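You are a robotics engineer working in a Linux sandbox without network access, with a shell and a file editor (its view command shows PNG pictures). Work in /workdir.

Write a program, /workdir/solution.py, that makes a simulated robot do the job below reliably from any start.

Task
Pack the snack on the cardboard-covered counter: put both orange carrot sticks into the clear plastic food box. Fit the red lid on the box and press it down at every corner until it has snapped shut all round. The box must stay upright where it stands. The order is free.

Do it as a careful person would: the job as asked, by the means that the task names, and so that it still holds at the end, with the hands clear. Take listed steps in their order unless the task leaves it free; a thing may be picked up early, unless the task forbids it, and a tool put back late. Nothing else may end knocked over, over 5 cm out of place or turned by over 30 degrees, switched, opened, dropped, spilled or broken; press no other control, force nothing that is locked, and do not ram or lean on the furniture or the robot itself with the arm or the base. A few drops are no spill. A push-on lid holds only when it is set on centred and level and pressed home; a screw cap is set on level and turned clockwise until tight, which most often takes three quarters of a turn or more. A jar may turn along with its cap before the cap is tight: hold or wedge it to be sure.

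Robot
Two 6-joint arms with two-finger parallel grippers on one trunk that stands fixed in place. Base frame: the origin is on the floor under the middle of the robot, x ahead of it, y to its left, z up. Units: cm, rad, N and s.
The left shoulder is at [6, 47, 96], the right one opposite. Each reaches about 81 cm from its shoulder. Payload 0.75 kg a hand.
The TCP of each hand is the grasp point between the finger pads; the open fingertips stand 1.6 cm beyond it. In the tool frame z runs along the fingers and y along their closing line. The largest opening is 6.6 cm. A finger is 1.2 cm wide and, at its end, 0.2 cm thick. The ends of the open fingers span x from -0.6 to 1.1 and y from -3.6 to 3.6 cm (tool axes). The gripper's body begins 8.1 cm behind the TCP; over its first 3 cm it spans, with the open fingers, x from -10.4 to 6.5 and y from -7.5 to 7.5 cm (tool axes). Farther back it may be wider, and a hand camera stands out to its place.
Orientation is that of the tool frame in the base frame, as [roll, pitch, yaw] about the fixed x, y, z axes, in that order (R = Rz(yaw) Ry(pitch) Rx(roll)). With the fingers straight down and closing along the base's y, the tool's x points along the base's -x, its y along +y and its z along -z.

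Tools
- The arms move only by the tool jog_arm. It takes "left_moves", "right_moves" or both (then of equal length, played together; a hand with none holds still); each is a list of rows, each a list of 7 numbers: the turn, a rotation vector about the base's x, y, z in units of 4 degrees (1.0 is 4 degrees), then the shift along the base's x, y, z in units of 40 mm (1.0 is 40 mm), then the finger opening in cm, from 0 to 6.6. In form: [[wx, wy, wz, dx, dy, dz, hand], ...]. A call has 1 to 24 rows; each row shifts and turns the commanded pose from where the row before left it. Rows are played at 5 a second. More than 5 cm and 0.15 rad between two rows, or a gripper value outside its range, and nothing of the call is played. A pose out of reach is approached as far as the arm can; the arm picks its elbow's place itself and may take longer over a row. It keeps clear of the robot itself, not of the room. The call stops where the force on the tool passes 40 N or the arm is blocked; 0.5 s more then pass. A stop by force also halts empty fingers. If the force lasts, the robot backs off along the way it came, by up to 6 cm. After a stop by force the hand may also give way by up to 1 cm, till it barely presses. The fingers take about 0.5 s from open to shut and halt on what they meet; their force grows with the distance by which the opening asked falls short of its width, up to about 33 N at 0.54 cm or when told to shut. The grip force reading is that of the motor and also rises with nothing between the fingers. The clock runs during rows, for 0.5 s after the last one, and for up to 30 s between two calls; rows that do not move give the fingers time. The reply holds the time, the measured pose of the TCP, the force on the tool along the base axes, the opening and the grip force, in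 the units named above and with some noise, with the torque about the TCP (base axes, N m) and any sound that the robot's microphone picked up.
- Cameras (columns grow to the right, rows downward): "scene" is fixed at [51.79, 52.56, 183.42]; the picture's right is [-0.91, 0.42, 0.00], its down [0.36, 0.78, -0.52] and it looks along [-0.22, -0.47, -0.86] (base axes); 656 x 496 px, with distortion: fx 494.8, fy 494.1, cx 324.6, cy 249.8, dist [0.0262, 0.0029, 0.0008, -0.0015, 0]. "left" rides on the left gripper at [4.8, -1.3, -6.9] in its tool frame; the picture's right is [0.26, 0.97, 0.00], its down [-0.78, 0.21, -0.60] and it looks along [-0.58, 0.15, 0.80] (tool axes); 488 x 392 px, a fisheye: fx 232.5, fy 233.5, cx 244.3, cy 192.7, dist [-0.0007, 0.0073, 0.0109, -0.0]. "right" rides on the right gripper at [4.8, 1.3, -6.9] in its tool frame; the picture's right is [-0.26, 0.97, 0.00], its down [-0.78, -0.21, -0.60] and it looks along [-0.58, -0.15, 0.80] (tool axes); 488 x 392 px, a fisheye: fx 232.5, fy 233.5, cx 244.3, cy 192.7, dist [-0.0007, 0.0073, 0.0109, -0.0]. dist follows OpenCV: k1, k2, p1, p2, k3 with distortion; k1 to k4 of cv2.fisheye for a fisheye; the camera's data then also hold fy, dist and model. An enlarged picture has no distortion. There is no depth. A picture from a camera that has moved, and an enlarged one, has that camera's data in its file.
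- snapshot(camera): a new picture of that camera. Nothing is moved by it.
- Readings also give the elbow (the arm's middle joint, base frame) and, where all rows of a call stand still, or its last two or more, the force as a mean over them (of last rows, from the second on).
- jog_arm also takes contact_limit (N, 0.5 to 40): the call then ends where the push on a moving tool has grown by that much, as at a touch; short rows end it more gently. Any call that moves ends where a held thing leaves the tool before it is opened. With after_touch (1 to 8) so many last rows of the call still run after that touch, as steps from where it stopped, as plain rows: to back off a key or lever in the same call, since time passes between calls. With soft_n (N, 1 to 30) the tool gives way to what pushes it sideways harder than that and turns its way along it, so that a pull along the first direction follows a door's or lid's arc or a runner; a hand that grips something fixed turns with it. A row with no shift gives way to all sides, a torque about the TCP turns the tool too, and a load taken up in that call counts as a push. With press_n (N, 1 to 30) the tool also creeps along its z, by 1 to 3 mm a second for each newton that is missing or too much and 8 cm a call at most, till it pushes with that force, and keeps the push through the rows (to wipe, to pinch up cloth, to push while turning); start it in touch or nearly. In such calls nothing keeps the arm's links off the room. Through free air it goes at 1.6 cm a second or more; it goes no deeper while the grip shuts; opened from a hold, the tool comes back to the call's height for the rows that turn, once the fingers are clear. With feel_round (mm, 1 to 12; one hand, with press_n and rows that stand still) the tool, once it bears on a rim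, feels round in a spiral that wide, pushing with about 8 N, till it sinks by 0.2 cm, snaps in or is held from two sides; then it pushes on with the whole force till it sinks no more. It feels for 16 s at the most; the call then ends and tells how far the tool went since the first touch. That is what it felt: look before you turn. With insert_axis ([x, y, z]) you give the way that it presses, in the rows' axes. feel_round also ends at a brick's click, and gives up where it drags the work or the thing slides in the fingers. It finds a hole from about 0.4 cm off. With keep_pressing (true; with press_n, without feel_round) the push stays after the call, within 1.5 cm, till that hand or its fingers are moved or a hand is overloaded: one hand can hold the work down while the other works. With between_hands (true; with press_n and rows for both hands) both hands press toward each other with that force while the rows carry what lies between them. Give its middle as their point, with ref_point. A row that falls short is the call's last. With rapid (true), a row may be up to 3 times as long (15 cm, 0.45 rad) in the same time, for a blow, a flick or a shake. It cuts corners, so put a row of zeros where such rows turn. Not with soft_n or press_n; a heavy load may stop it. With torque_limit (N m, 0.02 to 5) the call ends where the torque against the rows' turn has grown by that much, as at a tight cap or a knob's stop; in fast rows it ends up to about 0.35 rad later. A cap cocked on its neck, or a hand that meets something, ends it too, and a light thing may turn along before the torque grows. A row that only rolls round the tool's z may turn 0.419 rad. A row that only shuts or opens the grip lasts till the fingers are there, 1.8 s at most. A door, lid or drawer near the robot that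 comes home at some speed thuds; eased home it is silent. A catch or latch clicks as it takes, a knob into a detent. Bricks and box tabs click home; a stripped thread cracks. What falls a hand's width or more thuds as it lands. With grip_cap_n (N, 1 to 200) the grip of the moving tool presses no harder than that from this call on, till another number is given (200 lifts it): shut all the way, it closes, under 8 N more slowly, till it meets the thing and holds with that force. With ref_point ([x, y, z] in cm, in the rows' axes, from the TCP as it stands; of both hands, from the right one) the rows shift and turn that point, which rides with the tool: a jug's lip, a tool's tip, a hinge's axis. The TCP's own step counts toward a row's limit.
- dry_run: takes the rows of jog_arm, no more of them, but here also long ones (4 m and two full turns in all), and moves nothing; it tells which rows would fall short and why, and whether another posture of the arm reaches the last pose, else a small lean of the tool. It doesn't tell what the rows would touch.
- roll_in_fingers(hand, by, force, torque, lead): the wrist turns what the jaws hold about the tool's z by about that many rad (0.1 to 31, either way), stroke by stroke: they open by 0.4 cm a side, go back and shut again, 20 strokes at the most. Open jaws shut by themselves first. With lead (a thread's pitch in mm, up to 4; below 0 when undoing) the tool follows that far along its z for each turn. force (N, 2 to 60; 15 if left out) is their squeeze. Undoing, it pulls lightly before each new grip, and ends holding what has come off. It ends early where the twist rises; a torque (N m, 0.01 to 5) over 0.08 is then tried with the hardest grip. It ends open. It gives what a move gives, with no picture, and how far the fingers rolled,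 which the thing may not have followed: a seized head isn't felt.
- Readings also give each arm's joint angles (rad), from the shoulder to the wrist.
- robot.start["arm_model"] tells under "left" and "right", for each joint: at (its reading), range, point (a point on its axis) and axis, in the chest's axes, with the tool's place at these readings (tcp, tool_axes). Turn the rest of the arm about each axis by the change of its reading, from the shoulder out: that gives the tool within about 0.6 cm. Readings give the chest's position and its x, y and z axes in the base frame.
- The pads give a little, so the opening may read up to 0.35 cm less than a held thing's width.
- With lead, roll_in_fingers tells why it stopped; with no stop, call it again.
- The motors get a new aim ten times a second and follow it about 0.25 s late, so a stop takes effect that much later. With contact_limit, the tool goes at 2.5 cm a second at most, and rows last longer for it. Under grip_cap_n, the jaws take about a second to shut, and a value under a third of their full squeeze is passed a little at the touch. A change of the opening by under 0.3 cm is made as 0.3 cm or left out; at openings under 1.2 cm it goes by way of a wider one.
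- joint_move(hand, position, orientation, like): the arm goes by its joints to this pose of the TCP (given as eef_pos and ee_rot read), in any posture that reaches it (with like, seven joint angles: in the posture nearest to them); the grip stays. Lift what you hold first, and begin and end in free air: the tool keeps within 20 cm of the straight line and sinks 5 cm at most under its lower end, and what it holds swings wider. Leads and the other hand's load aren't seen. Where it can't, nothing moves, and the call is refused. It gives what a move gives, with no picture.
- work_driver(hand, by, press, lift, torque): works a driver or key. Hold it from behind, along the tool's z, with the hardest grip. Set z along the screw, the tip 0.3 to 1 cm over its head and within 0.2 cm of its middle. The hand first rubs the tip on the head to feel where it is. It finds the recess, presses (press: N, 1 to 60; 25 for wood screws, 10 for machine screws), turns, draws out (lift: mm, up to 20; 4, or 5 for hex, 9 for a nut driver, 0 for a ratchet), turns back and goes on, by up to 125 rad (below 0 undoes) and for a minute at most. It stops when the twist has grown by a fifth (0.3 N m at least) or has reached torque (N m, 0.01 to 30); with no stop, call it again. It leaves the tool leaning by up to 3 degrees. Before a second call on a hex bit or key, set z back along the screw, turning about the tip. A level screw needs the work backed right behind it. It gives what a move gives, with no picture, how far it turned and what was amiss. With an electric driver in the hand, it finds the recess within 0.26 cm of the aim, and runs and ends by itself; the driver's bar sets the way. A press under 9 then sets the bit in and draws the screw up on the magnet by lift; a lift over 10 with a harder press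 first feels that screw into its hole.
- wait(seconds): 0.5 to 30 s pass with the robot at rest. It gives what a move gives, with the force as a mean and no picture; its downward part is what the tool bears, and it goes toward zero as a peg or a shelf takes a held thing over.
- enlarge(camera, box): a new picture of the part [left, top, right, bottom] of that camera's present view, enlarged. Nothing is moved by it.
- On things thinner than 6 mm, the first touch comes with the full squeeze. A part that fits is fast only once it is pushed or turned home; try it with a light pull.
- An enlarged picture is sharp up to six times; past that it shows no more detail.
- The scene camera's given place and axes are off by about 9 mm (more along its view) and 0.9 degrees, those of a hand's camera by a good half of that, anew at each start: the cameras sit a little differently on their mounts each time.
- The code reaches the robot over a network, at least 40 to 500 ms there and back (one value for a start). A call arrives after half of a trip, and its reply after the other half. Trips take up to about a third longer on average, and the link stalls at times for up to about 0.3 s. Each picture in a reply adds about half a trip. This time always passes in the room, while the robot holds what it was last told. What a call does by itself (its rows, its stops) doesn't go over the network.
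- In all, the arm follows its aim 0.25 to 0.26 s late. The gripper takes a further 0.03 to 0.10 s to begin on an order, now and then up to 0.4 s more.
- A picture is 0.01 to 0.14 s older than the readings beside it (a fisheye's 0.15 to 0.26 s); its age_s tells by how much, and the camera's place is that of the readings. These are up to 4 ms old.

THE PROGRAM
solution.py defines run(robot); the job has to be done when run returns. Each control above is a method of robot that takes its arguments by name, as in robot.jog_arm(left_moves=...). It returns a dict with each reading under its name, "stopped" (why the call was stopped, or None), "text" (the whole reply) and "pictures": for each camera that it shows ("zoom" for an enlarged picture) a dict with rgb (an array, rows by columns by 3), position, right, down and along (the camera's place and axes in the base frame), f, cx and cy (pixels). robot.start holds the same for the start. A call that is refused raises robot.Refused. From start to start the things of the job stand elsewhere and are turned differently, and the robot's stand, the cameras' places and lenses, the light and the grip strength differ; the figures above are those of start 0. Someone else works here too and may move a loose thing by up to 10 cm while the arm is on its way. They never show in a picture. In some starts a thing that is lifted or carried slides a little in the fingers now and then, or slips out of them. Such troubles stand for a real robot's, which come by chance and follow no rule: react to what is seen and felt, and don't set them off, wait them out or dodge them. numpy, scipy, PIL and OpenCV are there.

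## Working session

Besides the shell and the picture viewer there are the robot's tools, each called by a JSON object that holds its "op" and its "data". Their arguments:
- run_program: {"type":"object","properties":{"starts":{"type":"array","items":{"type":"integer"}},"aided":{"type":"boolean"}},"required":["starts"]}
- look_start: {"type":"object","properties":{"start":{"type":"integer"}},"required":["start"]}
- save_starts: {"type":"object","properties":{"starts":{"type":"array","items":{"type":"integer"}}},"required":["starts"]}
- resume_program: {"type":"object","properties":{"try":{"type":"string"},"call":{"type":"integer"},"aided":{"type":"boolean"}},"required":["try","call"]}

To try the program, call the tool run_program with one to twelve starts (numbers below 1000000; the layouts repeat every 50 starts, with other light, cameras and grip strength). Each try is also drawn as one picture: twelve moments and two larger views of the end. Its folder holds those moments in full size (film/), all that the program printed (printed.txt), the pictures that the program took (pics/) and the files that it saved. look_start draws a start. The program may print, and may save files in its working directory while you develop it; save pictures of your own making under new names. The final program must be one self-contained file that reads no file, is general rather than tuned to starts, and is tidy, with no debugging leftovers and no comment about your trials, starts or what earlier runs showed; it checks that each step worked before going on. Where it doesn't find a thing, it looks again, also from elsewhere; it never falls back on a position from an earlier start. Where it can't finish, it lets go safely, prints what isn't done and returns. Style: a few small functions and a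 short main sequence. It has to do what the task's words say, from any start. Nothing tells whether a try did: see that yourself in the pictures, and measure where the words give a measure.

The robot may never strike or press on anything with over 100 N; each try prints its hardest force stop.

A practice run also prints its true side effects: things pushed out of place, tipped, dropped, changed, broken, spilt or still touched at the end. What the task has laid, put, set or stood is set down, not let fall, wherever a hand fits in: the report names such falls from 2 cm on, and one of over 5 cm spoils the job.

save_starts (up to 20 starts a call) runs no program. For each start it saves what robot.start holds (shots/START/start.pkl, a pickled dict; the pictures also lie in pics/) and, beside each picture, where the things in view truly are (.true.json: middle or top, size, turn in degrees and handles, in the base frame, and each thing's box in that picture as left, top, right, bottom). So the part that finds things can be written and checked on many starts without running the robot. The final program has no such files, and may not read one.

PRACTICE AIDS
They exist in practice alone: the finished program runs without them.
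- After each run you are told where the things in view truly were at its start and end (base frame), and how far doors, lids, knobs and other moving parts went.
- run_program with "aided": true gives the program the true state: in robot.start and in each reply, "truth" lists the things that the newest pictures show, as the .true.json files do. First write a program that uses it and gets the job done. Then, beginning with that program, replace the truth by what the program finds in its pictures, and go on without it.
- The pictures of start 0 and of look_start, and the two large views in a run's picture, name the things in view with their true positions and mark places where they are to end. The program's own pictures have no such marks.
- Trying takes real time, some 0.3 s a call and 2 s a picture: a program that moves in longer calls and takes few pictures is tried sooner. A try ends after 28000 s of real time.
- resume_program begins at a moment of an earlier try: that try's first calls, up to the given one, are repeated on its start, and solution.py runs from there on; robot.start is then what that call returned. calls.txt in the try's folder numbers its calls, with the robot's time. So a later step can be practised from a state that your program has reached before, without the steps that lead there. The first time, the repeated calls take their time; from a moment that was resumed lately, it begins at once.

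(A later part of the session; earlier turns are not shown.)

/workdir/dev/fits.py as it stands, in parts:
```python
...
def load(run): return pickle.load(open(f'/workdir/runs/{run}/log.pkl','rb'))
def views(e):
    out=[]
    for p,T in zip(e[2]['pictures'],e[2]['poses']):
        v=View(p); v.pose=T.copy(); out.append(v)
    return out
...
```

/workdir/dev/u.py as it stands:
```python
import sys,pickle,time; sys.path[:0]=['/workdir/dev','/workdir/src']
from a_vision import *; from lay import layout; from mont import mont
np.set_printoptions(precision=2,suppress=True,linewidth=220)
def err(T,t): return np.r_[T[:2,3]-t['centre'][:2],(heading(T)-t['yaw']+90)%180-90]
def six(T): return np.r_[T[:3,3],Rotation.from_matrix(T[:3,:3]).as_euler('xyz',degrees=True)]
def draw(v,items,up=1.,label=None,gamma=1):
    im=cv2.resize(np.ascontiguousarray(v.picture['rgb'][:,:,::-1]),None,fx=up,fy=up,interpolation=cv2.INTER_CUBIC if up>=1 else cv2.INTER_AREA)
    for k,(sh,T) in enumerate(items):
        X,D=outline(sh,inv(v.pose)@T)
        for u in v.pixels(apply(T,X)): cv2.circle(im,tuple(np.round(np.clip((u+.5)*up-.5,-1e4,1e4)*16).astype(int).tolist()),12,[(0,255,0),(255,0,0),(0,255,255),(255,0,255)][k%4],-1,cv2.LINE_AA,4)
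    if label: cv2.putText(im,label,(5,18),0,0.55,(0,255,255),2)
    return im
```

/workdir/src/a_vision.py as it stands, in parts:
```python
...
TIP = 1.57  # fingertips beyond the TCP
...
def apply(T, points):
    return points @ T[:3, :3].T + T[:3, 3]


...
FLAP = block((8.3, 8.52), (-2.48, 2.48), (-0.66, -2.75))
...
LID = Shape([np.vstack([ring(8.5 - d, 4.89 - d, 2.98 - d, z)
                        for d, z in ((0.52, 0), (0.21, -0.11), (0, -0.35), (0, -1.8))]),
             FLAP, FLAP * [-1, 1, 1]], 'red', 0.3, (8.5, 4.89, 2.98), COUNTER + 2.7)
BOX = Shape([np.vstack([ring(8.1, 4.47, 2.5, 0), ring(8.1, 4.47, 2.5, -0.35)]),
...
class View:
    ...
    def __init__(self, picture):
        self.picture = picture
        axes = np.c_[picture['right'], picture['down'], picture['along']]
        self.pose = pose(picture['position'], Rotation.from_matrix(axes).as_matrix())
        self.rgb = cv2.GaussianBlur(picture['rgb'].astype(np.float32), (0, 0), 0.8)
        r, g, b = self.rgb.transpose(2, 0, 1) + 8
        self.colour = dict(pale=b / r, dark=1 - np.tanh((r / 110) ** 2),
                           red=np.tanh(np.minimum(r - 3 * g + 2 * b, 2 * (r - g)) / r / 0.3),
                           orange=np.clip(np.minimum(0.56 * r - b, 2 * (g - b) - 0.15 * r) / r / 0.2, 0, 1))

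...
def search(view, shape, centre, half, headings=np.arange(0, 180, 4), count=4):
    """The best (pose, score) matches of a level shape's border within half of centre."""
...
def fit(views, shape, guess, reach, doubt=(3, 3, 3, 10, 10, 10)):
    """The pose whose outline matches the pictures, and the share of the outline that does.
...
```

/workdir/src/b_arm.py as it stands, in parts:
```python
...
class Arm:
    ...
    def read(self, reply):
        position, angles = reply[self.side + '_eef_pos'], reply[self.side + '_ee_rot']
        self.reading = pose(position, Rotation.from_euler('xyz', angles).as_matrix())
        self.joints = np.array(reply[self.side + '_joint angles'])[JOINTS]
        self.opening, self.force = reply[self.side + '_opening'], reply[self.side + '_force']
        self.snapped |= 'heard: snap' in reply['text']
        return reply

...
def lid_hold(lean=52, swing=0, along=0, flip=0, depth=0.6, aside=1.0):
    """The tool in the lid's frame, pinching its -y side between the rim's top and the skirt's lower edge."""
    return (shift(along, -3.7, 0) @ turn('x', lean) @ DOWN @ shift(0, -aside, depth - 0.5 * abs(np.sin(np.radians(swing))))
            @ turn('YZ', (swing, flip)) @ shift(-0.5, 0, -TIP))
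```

View /workdir/v/b.png

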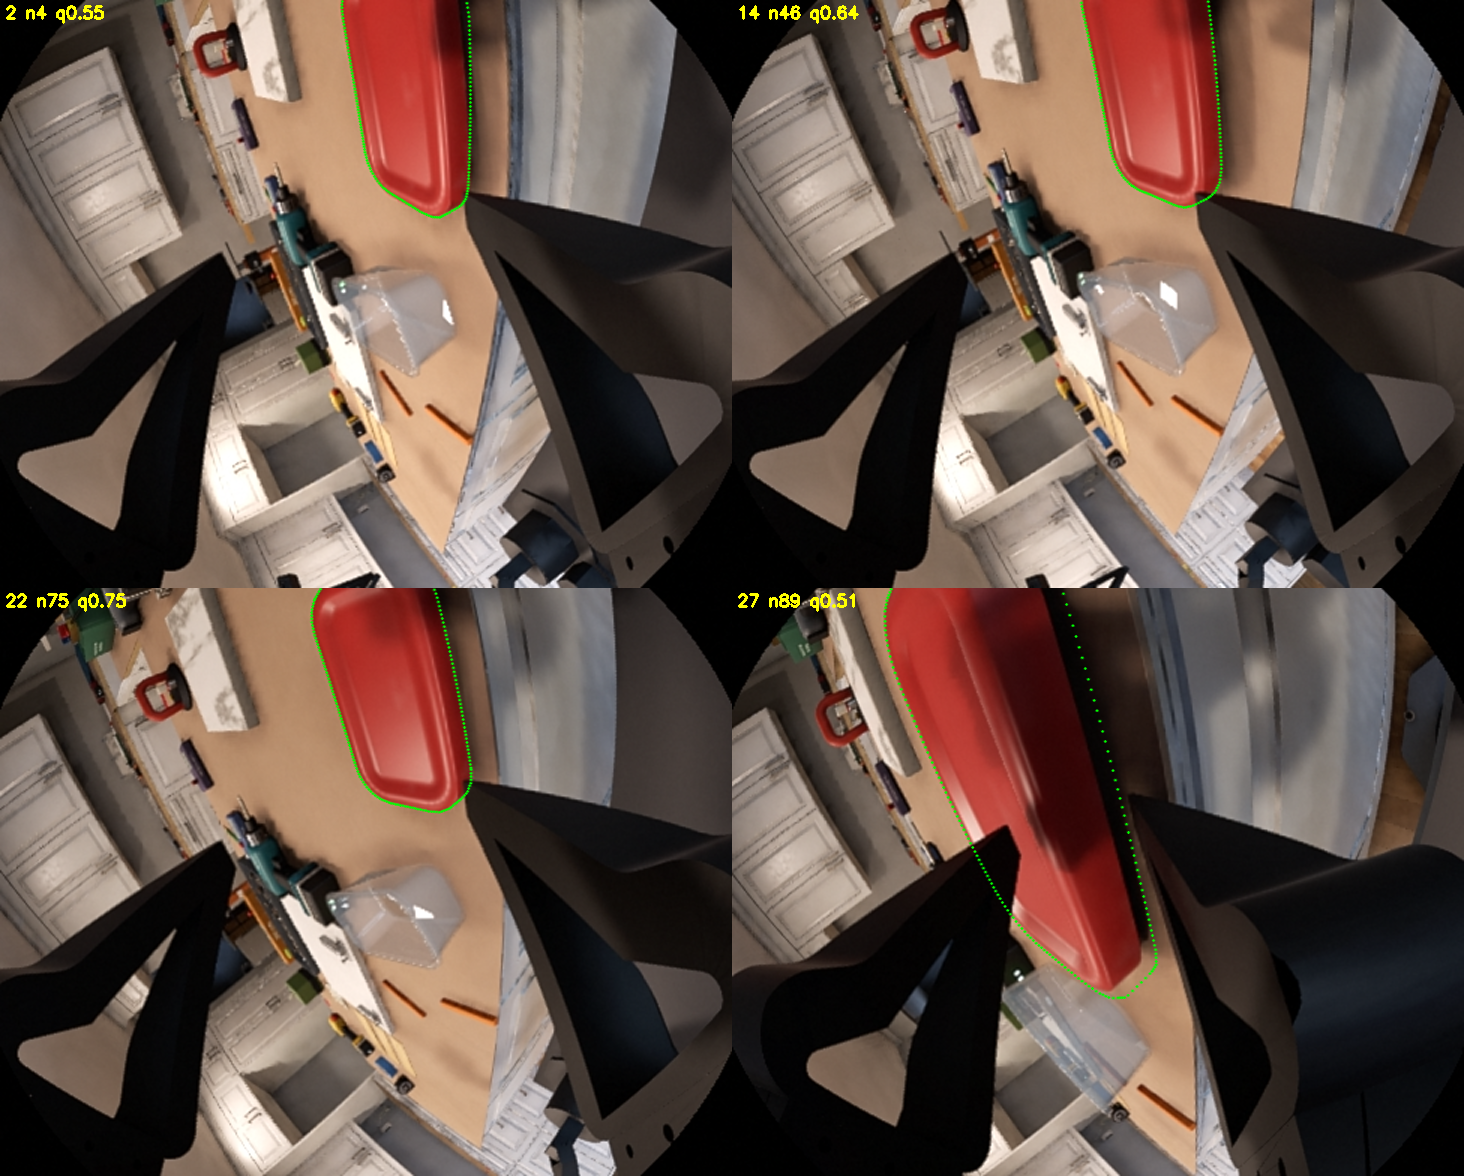

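View /workdir/v/a.png

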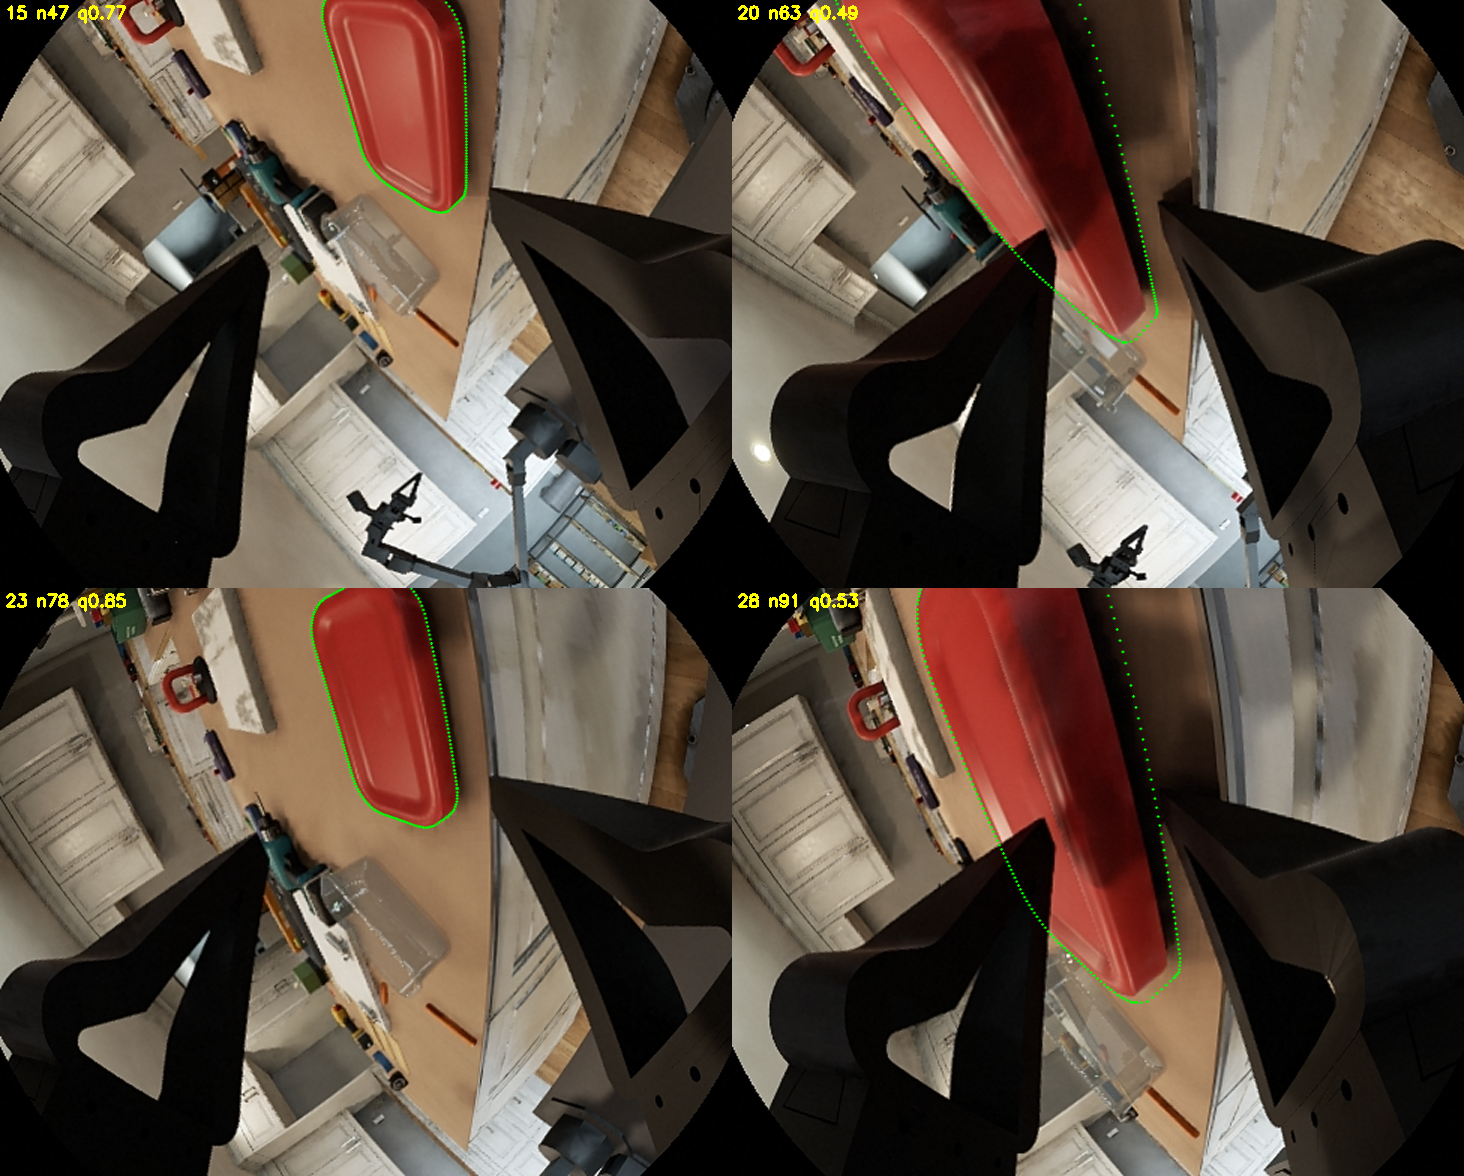

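```bash
cd /workdir && cat > dev/t9.py <<'E'
from fits import *
for run,i,row,c0,c1 in (('014_start12',27,100,200,260),('014_start4',28,100,240,300),('014_start4',20,80,215,265)):
    e=[e for e in load(run) if e[0]=='fit'][i]; v=views(e)[0]
    print(run)
    for c in range(c0,c1,3): print(c,v.picture['rgb'][row,c],'%.2f'%v.colour['red'][row,c],end=' | ')
    print()
ims=[]
for s in (0,1,2,3,4,5,6,7,8,9,11,12):
    F=[e for e in load(f'014_start{s}') if e[0]=='fit' and e[2]['reach']==.5]; v=views(F[3])[0]
    g=(255*(v.picture['rgb'][:,:,::-1]/255.)**.6).astype(np.uint8)[:300,80:380]
    ims.append(np.hstack([g,cv2.cvtColor(((v.colour['red'][:300,80:380]+1)*127).astype(np.uint8),cv2.COLOR_GRAY2BGR)]))
cv2.imwrite('v/a.png',np.vstack([np.hstack(ims[k:k+3]) for k in range(0,12,3)]))
E
python3 dev/t9.py
```

```text
014_start12
200 [53  7  6] 0.99 | 203 [50  4  5] 0.99 | 206 [50  4  4] 0.99 | 209 [50  5  5] 0.99 | 212 [50  6  6] 0.99 | 215 [50  5  5] 0.99 | 218 [50  5  4] 0.99 | 221 [52  5  5] 0.99 | 224 [52  6  5] 0.99 | 227 [53  7  7] 0.99 | 230 [52  7  6] 0.99 | 233 [50  7  8] 0.99 | 236 [13  1  2] 0.96 | 239 [6 3 3] 0.46 | 242 [7 6 5] 0.01 | 245 [9 4 4] 0.58 | 248 [11  6  5] 0.47 | 251 [16 10  7] 0.19 | 254 [23 14 11] 0.36 | 257 [30 18 14] 0.40 | 
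014_start4
240 [71  9  6] 0.98 | 243 [72  8  6] 0.99 | 246 [72  9  8] 0.99 | 249 [72 10  8] 0.98 | 252 [74 12  9] 0.98 | 255 [72 13 10] 0.98 | 258 [19  0  0] 0.97 | 261 [2 1 0] -0.05 | 264 [5 3 2] -0.01 | 267 [8 4 2] 0.24 | 270 [17  9  5] 0.15 | 273 [25 13  8] 0.16 | 276 [34 20 14] 0.13 | 279 [37 24 15] -0.33 | 282 [41 27 17] -0.35 | 285 [45 30 20] -0.35 | 288 [46 31 21] -0.34 | 291 [49 33 22] -0.38 | 294 [50 33 23] -0.28 | 297 [46 30 19] -0.35 | 
014_start4
215 [49  4  3] 0.99 | 218 [56  5  4] 0.99 | 221 [64  6  5] 0.99 | 224 [71  9  8] 0.99 | 227 [68  8  7] 0.99 | 230 [64  8  6] 0.98 | 233 [70 12 10] 0.98 | 236 [32  0  0] 0.98 | 239 [2 1 1] 0.60 | 242 [3 2 2] 0.16 | 245 [6 4 3] -0.02 | 248 [13  7  5] 0.42 | 251 [23 13  9] 0.23 | 254 [29 17 12] 0.12 | 257 [36 23 15] -0.17 | 260 [40 25 17] -0.18 | 263 [44 29 21] -0.14 | 
```

View /workdir/v/a.png

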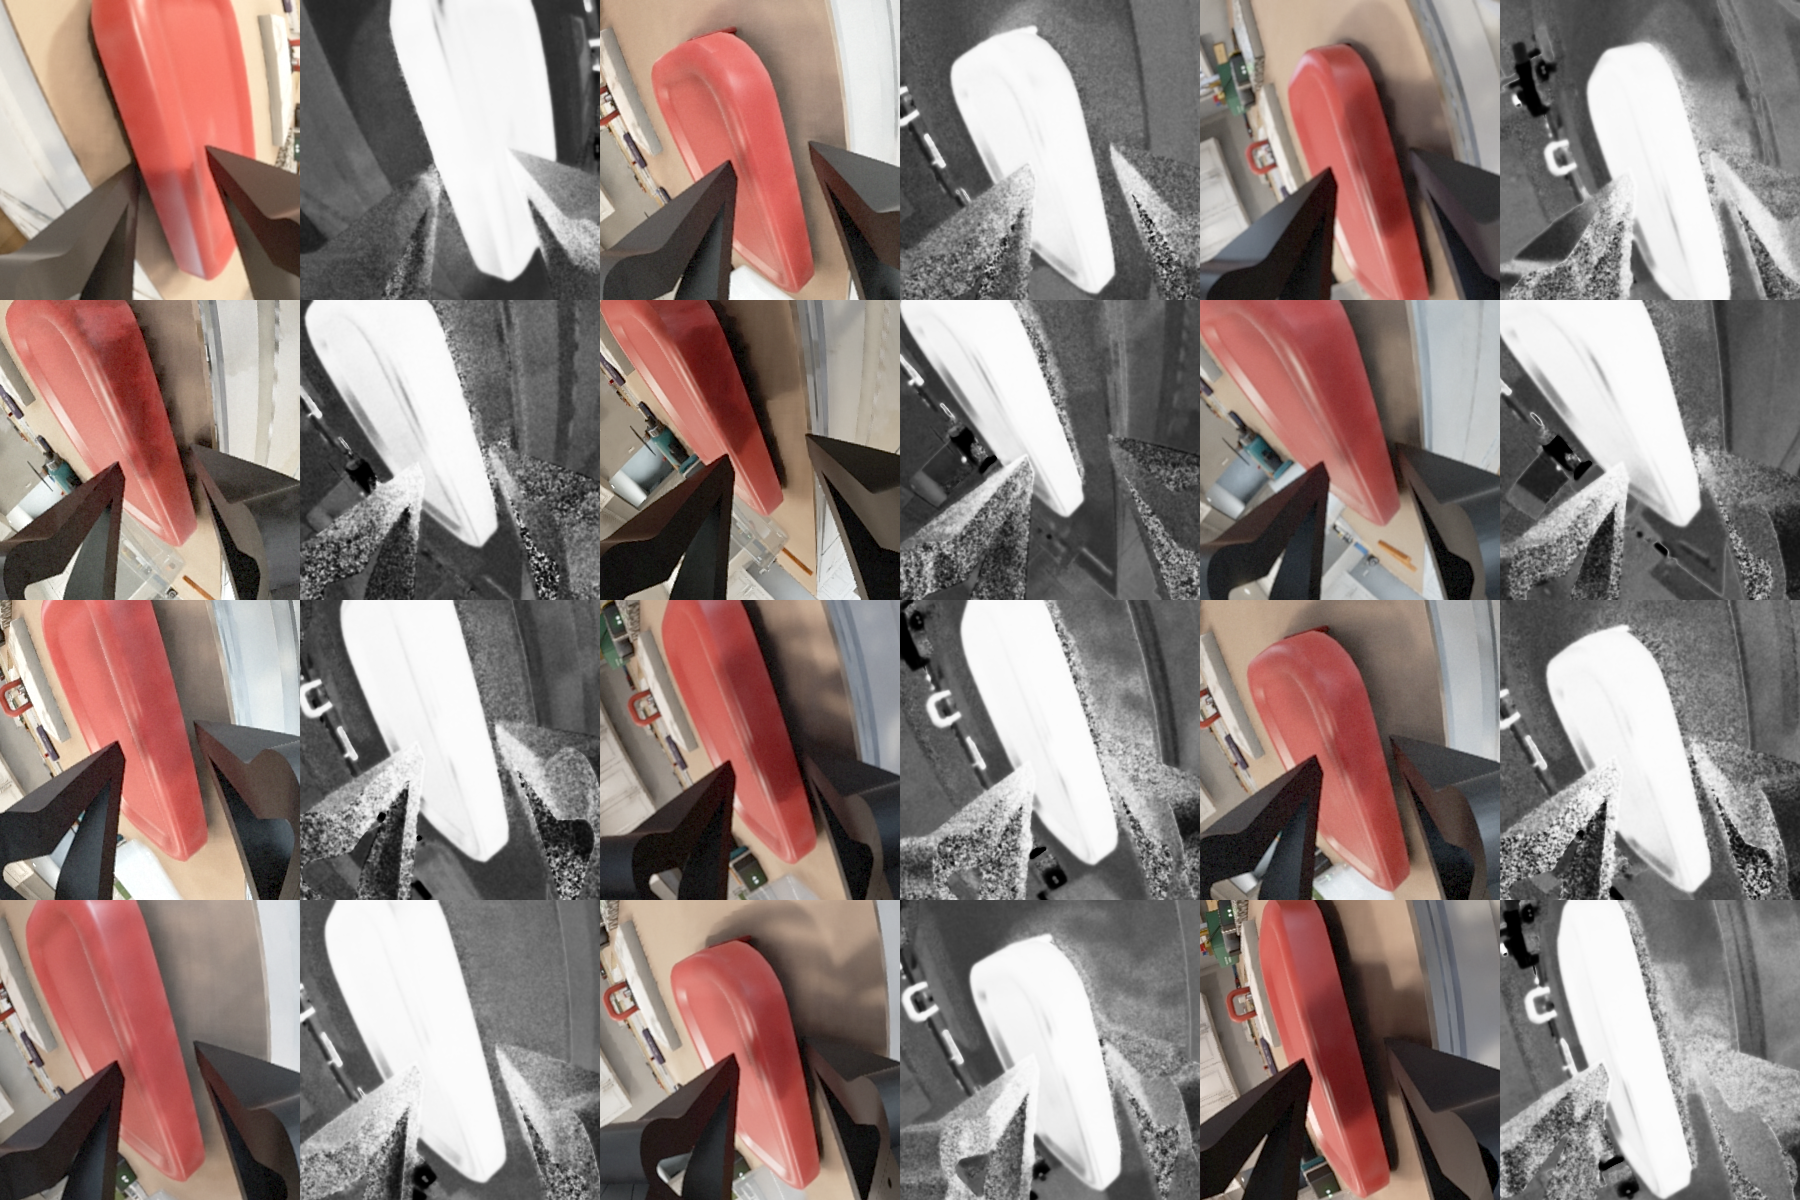

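```bash
cd /workdir && python3 - <<'E'
s=open('src/a_vision.py').read()
s=s.replace("red=np.tanh(np.minimum(r - 3 * g + 2 * b, 2 * (r - g)) / r / 0.3),","red=np.tanh((np.minimum(r - 3 * g + 2 * b, 2 * (r - g)) - 8) / r / 0.3),")
s=s.replace("FLAP, FLAP * [-1, 1, 1]], 'red', 0.3,","FLAP, FLAP * [-1, 1, 1]], 'red', 0.6,")
open('src/a_vision.py','w').write(s)
E
cat > dev/t10.py <<'E'
from fits import *
import a_vision
exec(open('/workdir/src/b_arm.py').read())
import re
def trials(run):
    L=load(run); txt=open(f'/workdir/runs/{run}/out.txt').read()
    calls=[e for e in L if e[0]=='call']; F=[e for e in L if e[0]=='fit']
    for blk in txt.split('=== trial')[1:]:
        n0=int(re.search(r'call (\d+)',blk)[1]); m=re.search(r'RES (.*)',blk)
        if not m: continue
        d=eval(m[1]); f=[e for e in F if e[2]['n']>n0 and e[1]=='red']
        k=next(i for i,e in enumerate(f) if e[2]['reach']==1.0)
        yield d,f[k-1],f[k:k+3],[e for e in f[k+3:k+5] if e[2]['reach']==2],calls,F
if __name__=='__main__':
  out=[]
  for s in (0,1,2,3,4,5,6,7,8,9,11,12):
    for d,far,near,held,calls,F in trials(f'014_start{s}'):
        mount=inv(F[0][3][0])@views(F[0])[0].pose
        hold=lid_hold(**d['P'])
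        T=near[0][2]['guess']; 
        for e in near: T,q=fit(views(e),LID,T,e[2]['reach'],(.4,.4,.4,1.5,1.5,1.5))
        tool=near[-1][2]['poses'][0]@inv(mount)
        # tip centre relative to edge A, in the lid's cross-section
        def rel(T,tool):
            H=inv(T)@tool; c=apply(H,np.array([.5,0,TIP]))-[0,-3.7,0]; z=H[:3,2].copy(); z[0]=0; z/=norm(z); y=np.array([0,-z[2],z[1]])
            return c@z,-c@y,np.degrees(np.arctan2(z[1],-z[2]))
        a=rel(T,tool); b=None; q2=0
        if held:
            T2,q2=fit(views(held[0]),LID,held[0][2]['guess'],2,(.5,.5,.5,10,10,10)); b=rel(T2,held[0][2]['poses'][0]@inv(mount))
        out.append((s,d,a,b,q,q2))
        print('%2d'%s,'sw%3d f%d'%(d['P']['swing'],d['P']['flip']//180),'dep %.2f asd %.2f lean %.1f q%.2f'%(*a,q),'o %.2f %.2f %.2f'%d['o'],'held dep %.2f asd %.2f lean %.1f q%.2f'%(*b,q2) if b else '',d['t2'] and d['t2'][0][4])
  pickle.dump(out,open('/workdir/dev/grips.pkl','wb'))
E
python3 dev/t10.py
```

```text
 0 sw  0 f1 dep 0.38 asd 0.58 lean 52.2 q0.77 o 1.92 1.92 1.92 held dep 0.26 asd 1.17 lean 56.0 q0.81 3
 0 sw  0 f0 dep 0.64 asd 1.05 lean 56.8 q0.63 o 2.01 1.92 1.92 held dep 0.66 asd 1.08 lean 58.8 q0.60 4
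 1 sw  0 f1 dep 0.91 asd 0.86 lean 52.0 q0.69 o 1.96 1.93 1.93 held dep 0.71 asd 1.14 lean 57.9 q0.70 5
 1 sw-15 f0 dep 0.45 asd 1.09 lean 56.4 q0.62 o 1.93 1.93 1.93 held dep 0.40 asd 1.09 lean 56.0 q0.59 0
 1 sw  0 f1 dep 0.38 asd 0.84 lean 47.7 q0.75 o 1.93 1.93 1.93 held dep 0.32 asd 1.13 lean 49.4 q0.70 1
 1 sw-15 f1 dep 0.27 asd 0.94 lean 51.9 q0.78 o 1.93 1.93 1.93 held dep 0.25 asd 1.14 lean 53.5 q0.71 1
 2 sw-15 f1 dep 0.68 asd 0.89 lean 57.5 q0.82 o 1.94 1.93 1.93 held dep 0.74 asd 1.17 lean 61.6 q0.71 3
 2 sw-15 f1 dep 0.11 asd 1.32 lean 56.9 q0.83 o 1.95 1.95 1.91 held dep 0.40 asd 1.18 lean 51.5 q0.80 5
 2 sw  0 f1 dep 0.59 asd 0.77 lean 48.0 q0.75 o 1.94 1.93 1.93 held dep 0.52 asd 1.16 lean 50.7 q0.72 2
 2 sw 25 f1 dep -0.08 asd 0.97 lean 55.9 q0.68 o 1.93 1.93 1.90 held dep 0.26 asd 1.20 lean 59.7 q0.55 1
 2 sw  0 f1 dep 0.13 asd 0.96 lean 56.0 q0.78 o 1.93 1.91 1.91 held dep 0.08 asd 1.18 lean 57.8 q0.82 1
 2 sw 15 f1 dep -0.73 asd 1.78 lean 58.8 q0.89 o 0.00 0.00 0.00  0
 2 sw  0 f1 dep 0.59 asd 0.91 lean 48.0 q0.75 o 1.95 1.64 1.64 held dep 2.18 asd 1.28 lean 39.7 q0.32 25
 2 sw  0 f1 dep 0.49 asd 1.12 lean 61.1 q0.82 o 1.93 1.93 1.91 held dep 0.96 asd 1.15 lean 62.3 q0.63 3
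 2 sw-15 f1 dep 0.21 asd 1.20 lean 52.9 q0.82 o 1.94 1.93 1.93 held dep 0.28 asd 1.18 lean 52.3 q0.73 1
 3 sw 25 f1 dep -0.26 asd 1.32 lean 56.1 q0.68 o 1.93 1.93 1.93 held dep -0.10 asd 1.23 lean 54.9 q0.69 3
 3 sw 15 f1 dep 0.44 asd 1.09 lean 47.9 q0.75 o 1.93 1.93 1.93 held dep 0.34 asd 1.18 lean 46.4 q0.72 2
 3 sw 25 f1 dep 0.86 asd 0.84 lean 52.4 q0.68 o 2.34 1.61 1.50 held dep 3.78 asd 0.69 lean 73.1 q0.33 31
 4 sw  0 f1 dep 0.21 asd 1.36 lean 58.0 q0.72 o 2.04 1.96 1.96 held dep 0.63 asd 1.15 lean 52.3 q0.64 5
 4 sw 25 f1 dep -0.37 asd 1.76 lean 51.6 q0.61 o 1.28 1.10 1.10 held dep 2.11 asd 1.34 lean 64.7 q0.37 46
 4 sw  0 f1 dep 0.46 asd 1.30 lean 54.0 q0.71 o 1.92 1.92 1.92 held dep 0.56 asd 1.15 lean 49.6 q0.66 5
 4 sw  0 f1 dep 0.10 asd 1.59 lean 50.6 q0.80 o 1.48 1.18 1.18 held dep 0.48 asd 0.72 lean 13.2 q0.73 39
 4 sw  0 f1 dep 0.33 asd 1.53 lean 52.6 q0.79 o 1.56 1.20 1.18 held dep 0.48 asd 0.72 lean 13.3 q0.71 38
 4 sw 25 f1 dep -0.69 asd 1.35 lean 56.8 q0.75 o 0.00 0.00 0.00  0
 4 sw  0 f1 dep 0.27 asd 1.54 lean 49.7 q0.77 o 1.10 1.08 1.08 held dep 2.87 asd 1.40 lean 53.5 q0.42 50
 4 sw  0 f1 dep 0.12 asd 1.16 lean 49.7 q0.86 o 1.10 1.10 1.10 held dep 2.90 asd 1.29 lean 54.3 q0.40 46
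 4 sw  0 f1 dep 0.27 asd 1.36 lean 53.4 q0.83 o 1.92 1.92 1.92 held dep 0.38 asd 1.14 lean 48.1 q0.79 6
 4 sw  0 f1 dep 0.07 asd 1.57 lean 54.3 q0.72 o 1.10 1.10 1.10 held dep 0.93 asd 1.51 lean 58.3 q0.20 52
 5 sw 15 f1 dep 0.54 asd 1.19 lean 51.8 q0.73 o 2.00 1.92 1.92 held dep 0.38 asd 1.15 lean 54.2 q0.61 3
 5 sw 25 f1 dep 0.14 asd 0.97 lean 47.9 q0.73 o 1.90 1.90 1.90 held dep 0.14 asd 1.20 lean 49.4 q0.61 0
 5 sw  0 f1 dep 0.62 asd 1.16 lean 56.1 q0.76 o 2.00 1.92 1.92 held dep 0.61 asd 1.19 lean 58.9 q0.72 3
 5 sw  0 f1 dep 0.35 asd 0.70 lean 47.9 q0.75 o 1.90 1.90 1.90 held dep 0.29 asd 1.20 lean 51.0 q0.73 2
 5 sw 25 f1 dep 0.52 asd 1.28 lean 47.5 q0.73 o 1.98 1.92 1.92 held dep 0.30 asd 1.18 lean 50.0 q0.68 2
 5 sw  0 f1 dep 0.44 asd 1.20 lean 55.7 q0.84 o 1.92 1.92 1.92 held dep 0.52 asd 1.20 lean 55.3 q0.81 1
 5 sw  0 f1 dep 0.77 asd 0.99 lean 48.0 q0.85 o 1.90 1.90 1.90 held dep 0.47 asd 1.19 lean 48.4 q0.83 0
 5 sw 25 f1 dep -0.75 asd 1.99 lean 53.9 q0.67 o 0.00 0.00 0.00  0
 5 sw  0 f1 dep 0.74 asd 1.04 lean 51.8 q0.76 o 2.03 1.92 1.92 held dep 0.60 asd 1.20 lean 58.0 q0.71 5
 5 sw  0 f1 dep 0.91 asd 0.66 lean 48.2 q0.88 o 2.11 1.92 1.92 held dep 0.63 asd 1.19 lean 57.8 q0.80 9
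 5 sw  0 f1 dep 0.51 asd 0.95 lean 48.1 q0.86 o 1.90 1.90 1.90 held dep 0.49 asd 1.19 lean 49.8 q0.81 1
 6 sw 25 f1 dep 0.42 asd 0.96 lean 52.1 q0.81 o 1.95 1.95 1.95 held dep 0.35 asd 1.18 lean 53.8 q0.70 2
 6 sw  0 f1 dep 0.44 asd 0.96 lean 52.4 q0.71 o 1.95 1.95 1.95 held dep 0.31 asd 1.18 lean 53.7 q0.65 2
 6 sw 25 f0 dep 0.32 asd 1.01 lean 56.3 q0.67 o 1.93 1.93 1.93 held dep 0.29 asd 1.07 lean 56.8 q0.60 1
 6 sw 15 f0 dep 0.31 asd 0.50 lean 56.0 q0.63 o 1.93 1.93 1.93 held dep 0.15 asd 1.07 lean 60.0 q0.57 4
 6 sw  0 f0 dep 0.48 asd 1.21 lean 52.3 q0.58 o 1.97 1.95 1.95 held dep 0.60 asd 1.05 lean 51.3 q0.57 0
 6 sw-15 f0 dep 0.83 asd 0.99 lean 48.7 q0.57 o 2.28 1.95 1.95 held dep 0.65 asd 1.09 lean 57.9 q0.56 10
 6 sw  0 f0 dep 0.22 asd 0.60 lean 47.6 q0.53 o 1.93 1.93 1.93 held dep 0.29 asd 1.10 lean 51.2 q0.48 3
 6 sw  0 f0 dep 0.47 asd 1.00 lean 47.9 q0.49 o 1.93 1.93 1.93 held dep 0.55 asd 1.07 lean 48.6 q0.48 0
 6 sw 25 f0 dep 0.68 asd 0.80 lean 48.0 q0.57 o 2.44 1.95 1.93 held dep 0.78 asd 1.14 lean 60.9 q0.51 12
 6 sw 15 f0 dep 0.23 asd 1.34 lean 47.9 q0.58 o 1.11 1.11 1.11 held dep 0.32 asd 1.49 lean 46.3 q0.32 49
 6 sw  0 f0 dep 0.30 asd 1.18 lean 56.2 q0.59 o 2.00 1.95 1.95 held dep 0.40 asd 0.98 lean 51.1 q0.56 3
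 7 sw  0 f1 dep 0.56 asd 0.92 lean 52.5 q0.80 o 1.93 1.93 1.92 held dep 0.50 asd 1.17 lean 54.6 q0.74 3
 7 sw  0 f1 dep 0.22 asd 0.86 lean 57.5 q0.80 o 1.92 1.92 1.90 held dep 0.17 asd 1.18 lean 59.4 q0.72 2
 7 sw  0 f1 dep 0.55 asd 1.13 lean 53.0 q0.81 o 1.95 1.93 1.93 held dep 0.53 asd 1.18 lean 54.6 q0.71 2
 7 sw-15 f1 dep 0.09 asd 1.23 lean 48.9 q0.88 o 1.90 1.90 1.90 held dep 0.13 asd 1.16 lean 46.8 q0.83 3
 7 sw-15 f1 dep 0.40 asd 1.00 lean 52.1 q0.88 o 1.95 1.93 1.93 held dep 0.30 asd 1.18 lean 53.5 q0.79 2
 7 sw  0 f1 dep -0.04 asd 1.66 lean 48.5 q0.80 o 1.27 1.18 1.18 held dep 0.36 asd 0.74 lean 13.4 q0.66 36
 7 sw-15 f1 dep -0.02 asd 1.30 lean 58.9 q0.90 o 1.90 1.90 1.90 held dep 0.15 asd 1.19 lean 53.8 q0.84 4
 7 sw  0 f1 dep 0.17 asd 1.06 lean 49.2 q0.84 o 1.90 1.90 1.90 held dep 0.16 asd 1.17 lean 50.1 q0.86 1
 7 sw-15 f0 dep 0.41 asd 1.04 lean 57.7 q0.55 o 1.93 1.93 1.92 held dep 0.54 asd 1.10 lean 56.3 q0.54 0
 8 sw  0 f1 dep 0.36 asd 0.97 lean 48.0 q0.90 o 1.90 1.90 1.90 held dep 0.25 asd 1.16 lean 49.2 q0.78 2
 8 sw  0 f1 dep 0.47 asd 0.99 lean 48.3 q0.90 o 1.90 1.90 1.90 held dep 0.52 asd 1.18 lean 49.3 q0.84 1
 8 sw-15 f0 dep 0.17 asd 0.73 lean 56.1 q0.60 o 1.90 1.90 1.90 held dep -0.03 asd 1.03 lean 57.2 q0.60 2
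 8 sw  0 f1 dep 0.66 asd 0.68 lean 55.9 q0.75 o 1.90 1.90 1.25 held dep 0.55 asd 1.13 lean 58.8 q0.69 3
 8 sw 15 f1 dep -0.03 asd 0.81 lean 56.3 q0.72 o 1.90 1.90 1.90 held dep -0.22 asd 1.19 lean 58.6 q0.59 3
 8 sw  0 f0 dep 0.70 asd 0.69 lean 51.9 q0.64 o 1.94 1.94 1.94 held dep 0.57 asd 1.04 lean 55.4 q0.58 4
 8 sw 25 f0 dep 0.21 asd 1.11 lean 56.3 q0.73 o 1.94 1.94 1.94 held dep 0.34 asd 1.06 lean 55.1 q0.66 1
 8 sw-15 f0 dep 0.24 asd 0.69 lean 56.3 q0.60 o 1.90 1.90 1.90 held dep 0.03 asd 1.03 lean 57.7 q0.61 3
 8 sw 15 f1 dep 0.58 asd 1.19 lean 47.9 q0.71 o 2.05 1.94 1.90 held dep 0.42 asd 1.13 lean 51.8 q0.63 4
 9 sw 15 f1 dep 0.59 asd 0.76 lean 51.6 q0.68 o 1.94 1.94 1.92 held dep 0.45 asd 1.12 lean 54.9 q0.60 4
 9 sw  0 f1 dep 0.81 asd 1.10 lean 48.1 q0.78 o 2.11 1.92 1.92 held dep 0.48 asd 1.17 lean 58.1 q0.74 10
 9 sw 25 f1 dep 0.59 asd 1.17 lean 48.4 q0.79 o 2.05 1.94 1.92 held dep 0.42 asd 1.13 lean 52.7 q0.87 6
 9 sw 15 f1 dep 1.04 asd 0.77 lean 56.7 q0.64 o 2.20 1.88 1.52 held dep 3.46 asd 0.65 lean 70.8 q0.39 26
 9 sw 25 f1 dep 0.36 asd 1.11 lean 56.5 q0.60 o 1.94 1.94 1.92 held dep 0.58 asd 1.13 lean 56.4 q0.50 2
 9 sw  0 f0 dep 0.43 asd 1.00 lean 56.6 q0.53 o 1.92 1.92 1.92 held dep 0.19 asd 1.05 lean 56.3 q0.50 1
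 9 sw  0 f1 dep 0.79 asd 1.04 lean 51.8 q0.76 o 2.03 1.92 1.92 held dep 0.69 asd 1.17 lean 60.5 q0.68 9
 9 sw  0 f1 dep 0.34 asd 1.27 lean 56.3 q0.79 o 1.92 1.92 1.92 held dep 0.49 asd 1.17 lean 53.2 q0.55 3
 9 sw  0 f1 dep 0.13 asd 0.58 lean 48.5 q0.84 o 0.00 0.00 0.00  0
11 sw 25 f1 dep -0.24 asd 1.36 lean 54.9 q0.64 o 0.00 0.00 0.00  0
11 sw  0 f1 dep 0.87 asd 0.87 lean 52.1 q0.79 o 2.10 1.91 1.91 held dep 0.59 asd 1.16 lean 59.7 q0.83 8
11 sw 25 f1 dep 0.56 asd 1.12 lean 50.1 q0.63 o 2.10 1.93 1.91 held dep 0.33 asd 1.16 lean 54.8 q0.60 7
11 sw 15 f1 dep 0.45 asd 1.00 lean 50.3 q0.73 o 1.95 1.62 1.60 held dep 1.23 asd 1.13 lean 36.7 q0.36 26
11 sw 25 f0 dep -0.82 asd 2.54 lean 48.9 q0.62 o 0.00 0.00 0.00  0
11 sw  0 f1 dep 0.40 asd 0.78 lean 56.5 q0.76 o 1.91 1.91 1.91 held dep 0.34 asd 1.17 lean 59.3 q0.71 3
11 sw  0 f1 dep 0.45 asd 1.24 lean 52.3 q0.77 o 1.91 1.91 1.91 held dep 0.48 asd 1.16 lean 50.2 q0.69 1
11 sw  0 f1 dep 0.00 asd 1.66 lean 50.7 q0.79 o 1.18 1.18 1.13 held dep 0.35 asd 0.74 lean 14.0 q0.66 36
11 sw  0 f1 dep 0.40 asd 1.27 lean 52.2 q0.78 o 1.93 1.91 1.89 held dep 0.48 asd 1.15 lean 48.8 q0.72 3
11 sw  0 f1 dep 0.86 asd 0.93 lean 52.5 q0.82 o 2.18 1.76 1.45 held dep 3.02 asd 1.18 lean 43.1 q0.37 16
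11 sw  0 f1 dep 0.40 asd 0.94 lean 56.2 q0.85 o 1.91 1.91 1.91 held dep 0.36 asd 1.17 lean 58.0 q0.82 2
12 sw  0 f1 dep 2.16 asd -0.19 lean 53.8 q0.49 o 0.00 0.00 0.00  0
12 sw-15 f1 dep -0.49 asd 1.68 lean 58.4 q0.77 o 0.00 0.00 0.00  0
12 sw  0 f1 dep 0.74 asd 1.07 lean 51.4 q0.69 o 1.97 1.92 1.92 held dep 0.64 asd 1.14 lean 55.1 q0.68 3
12 sw  0 f1 dep -0.17 asd 1.26 lean 49.1 q0.72 o 0.00 0.00 0.00  0
12 sw  0 f0 dep 0.20 asd 0.88 lean 47.6 q0.59 o 0.00 0.00 0.00  0
12 sw 15 f1 dep -0.35 asd 1.54 lean 48.7 q0.85 o 0.00 0.00 0.00  0
12 sw  0 f1 dep 0.01 asd 1.75 lean 44.4 q0.80 o 1.22 1.22 1.22 held dep 0.83 asd 1.41 lean 49.1 q0.24 26
12 sw  0 f1 dep -0.04 asd 1.59 lean 57.7 q0.72 o 0.00 0.00 0.00  0
12 sw-15 f1 dep -0.40 asd 1.74 lean 58.0 q0.80 o 0.00 0.00 0.00  0
12 sw  0 f1 dep 1.14 asd 0.85 lean 52.0 q0.69 o 2.19 1.46 1.38 held dep 3.10 asd 1.51 lean 51.1 q0.30 35
12 sw  0 f0 dep 0.43 asd 0.83 lean 52.0 q0.50 o 1.92 1.92 1.92 held dep 0.56 asd 1.22 lean 54.9 q0.47 1
```

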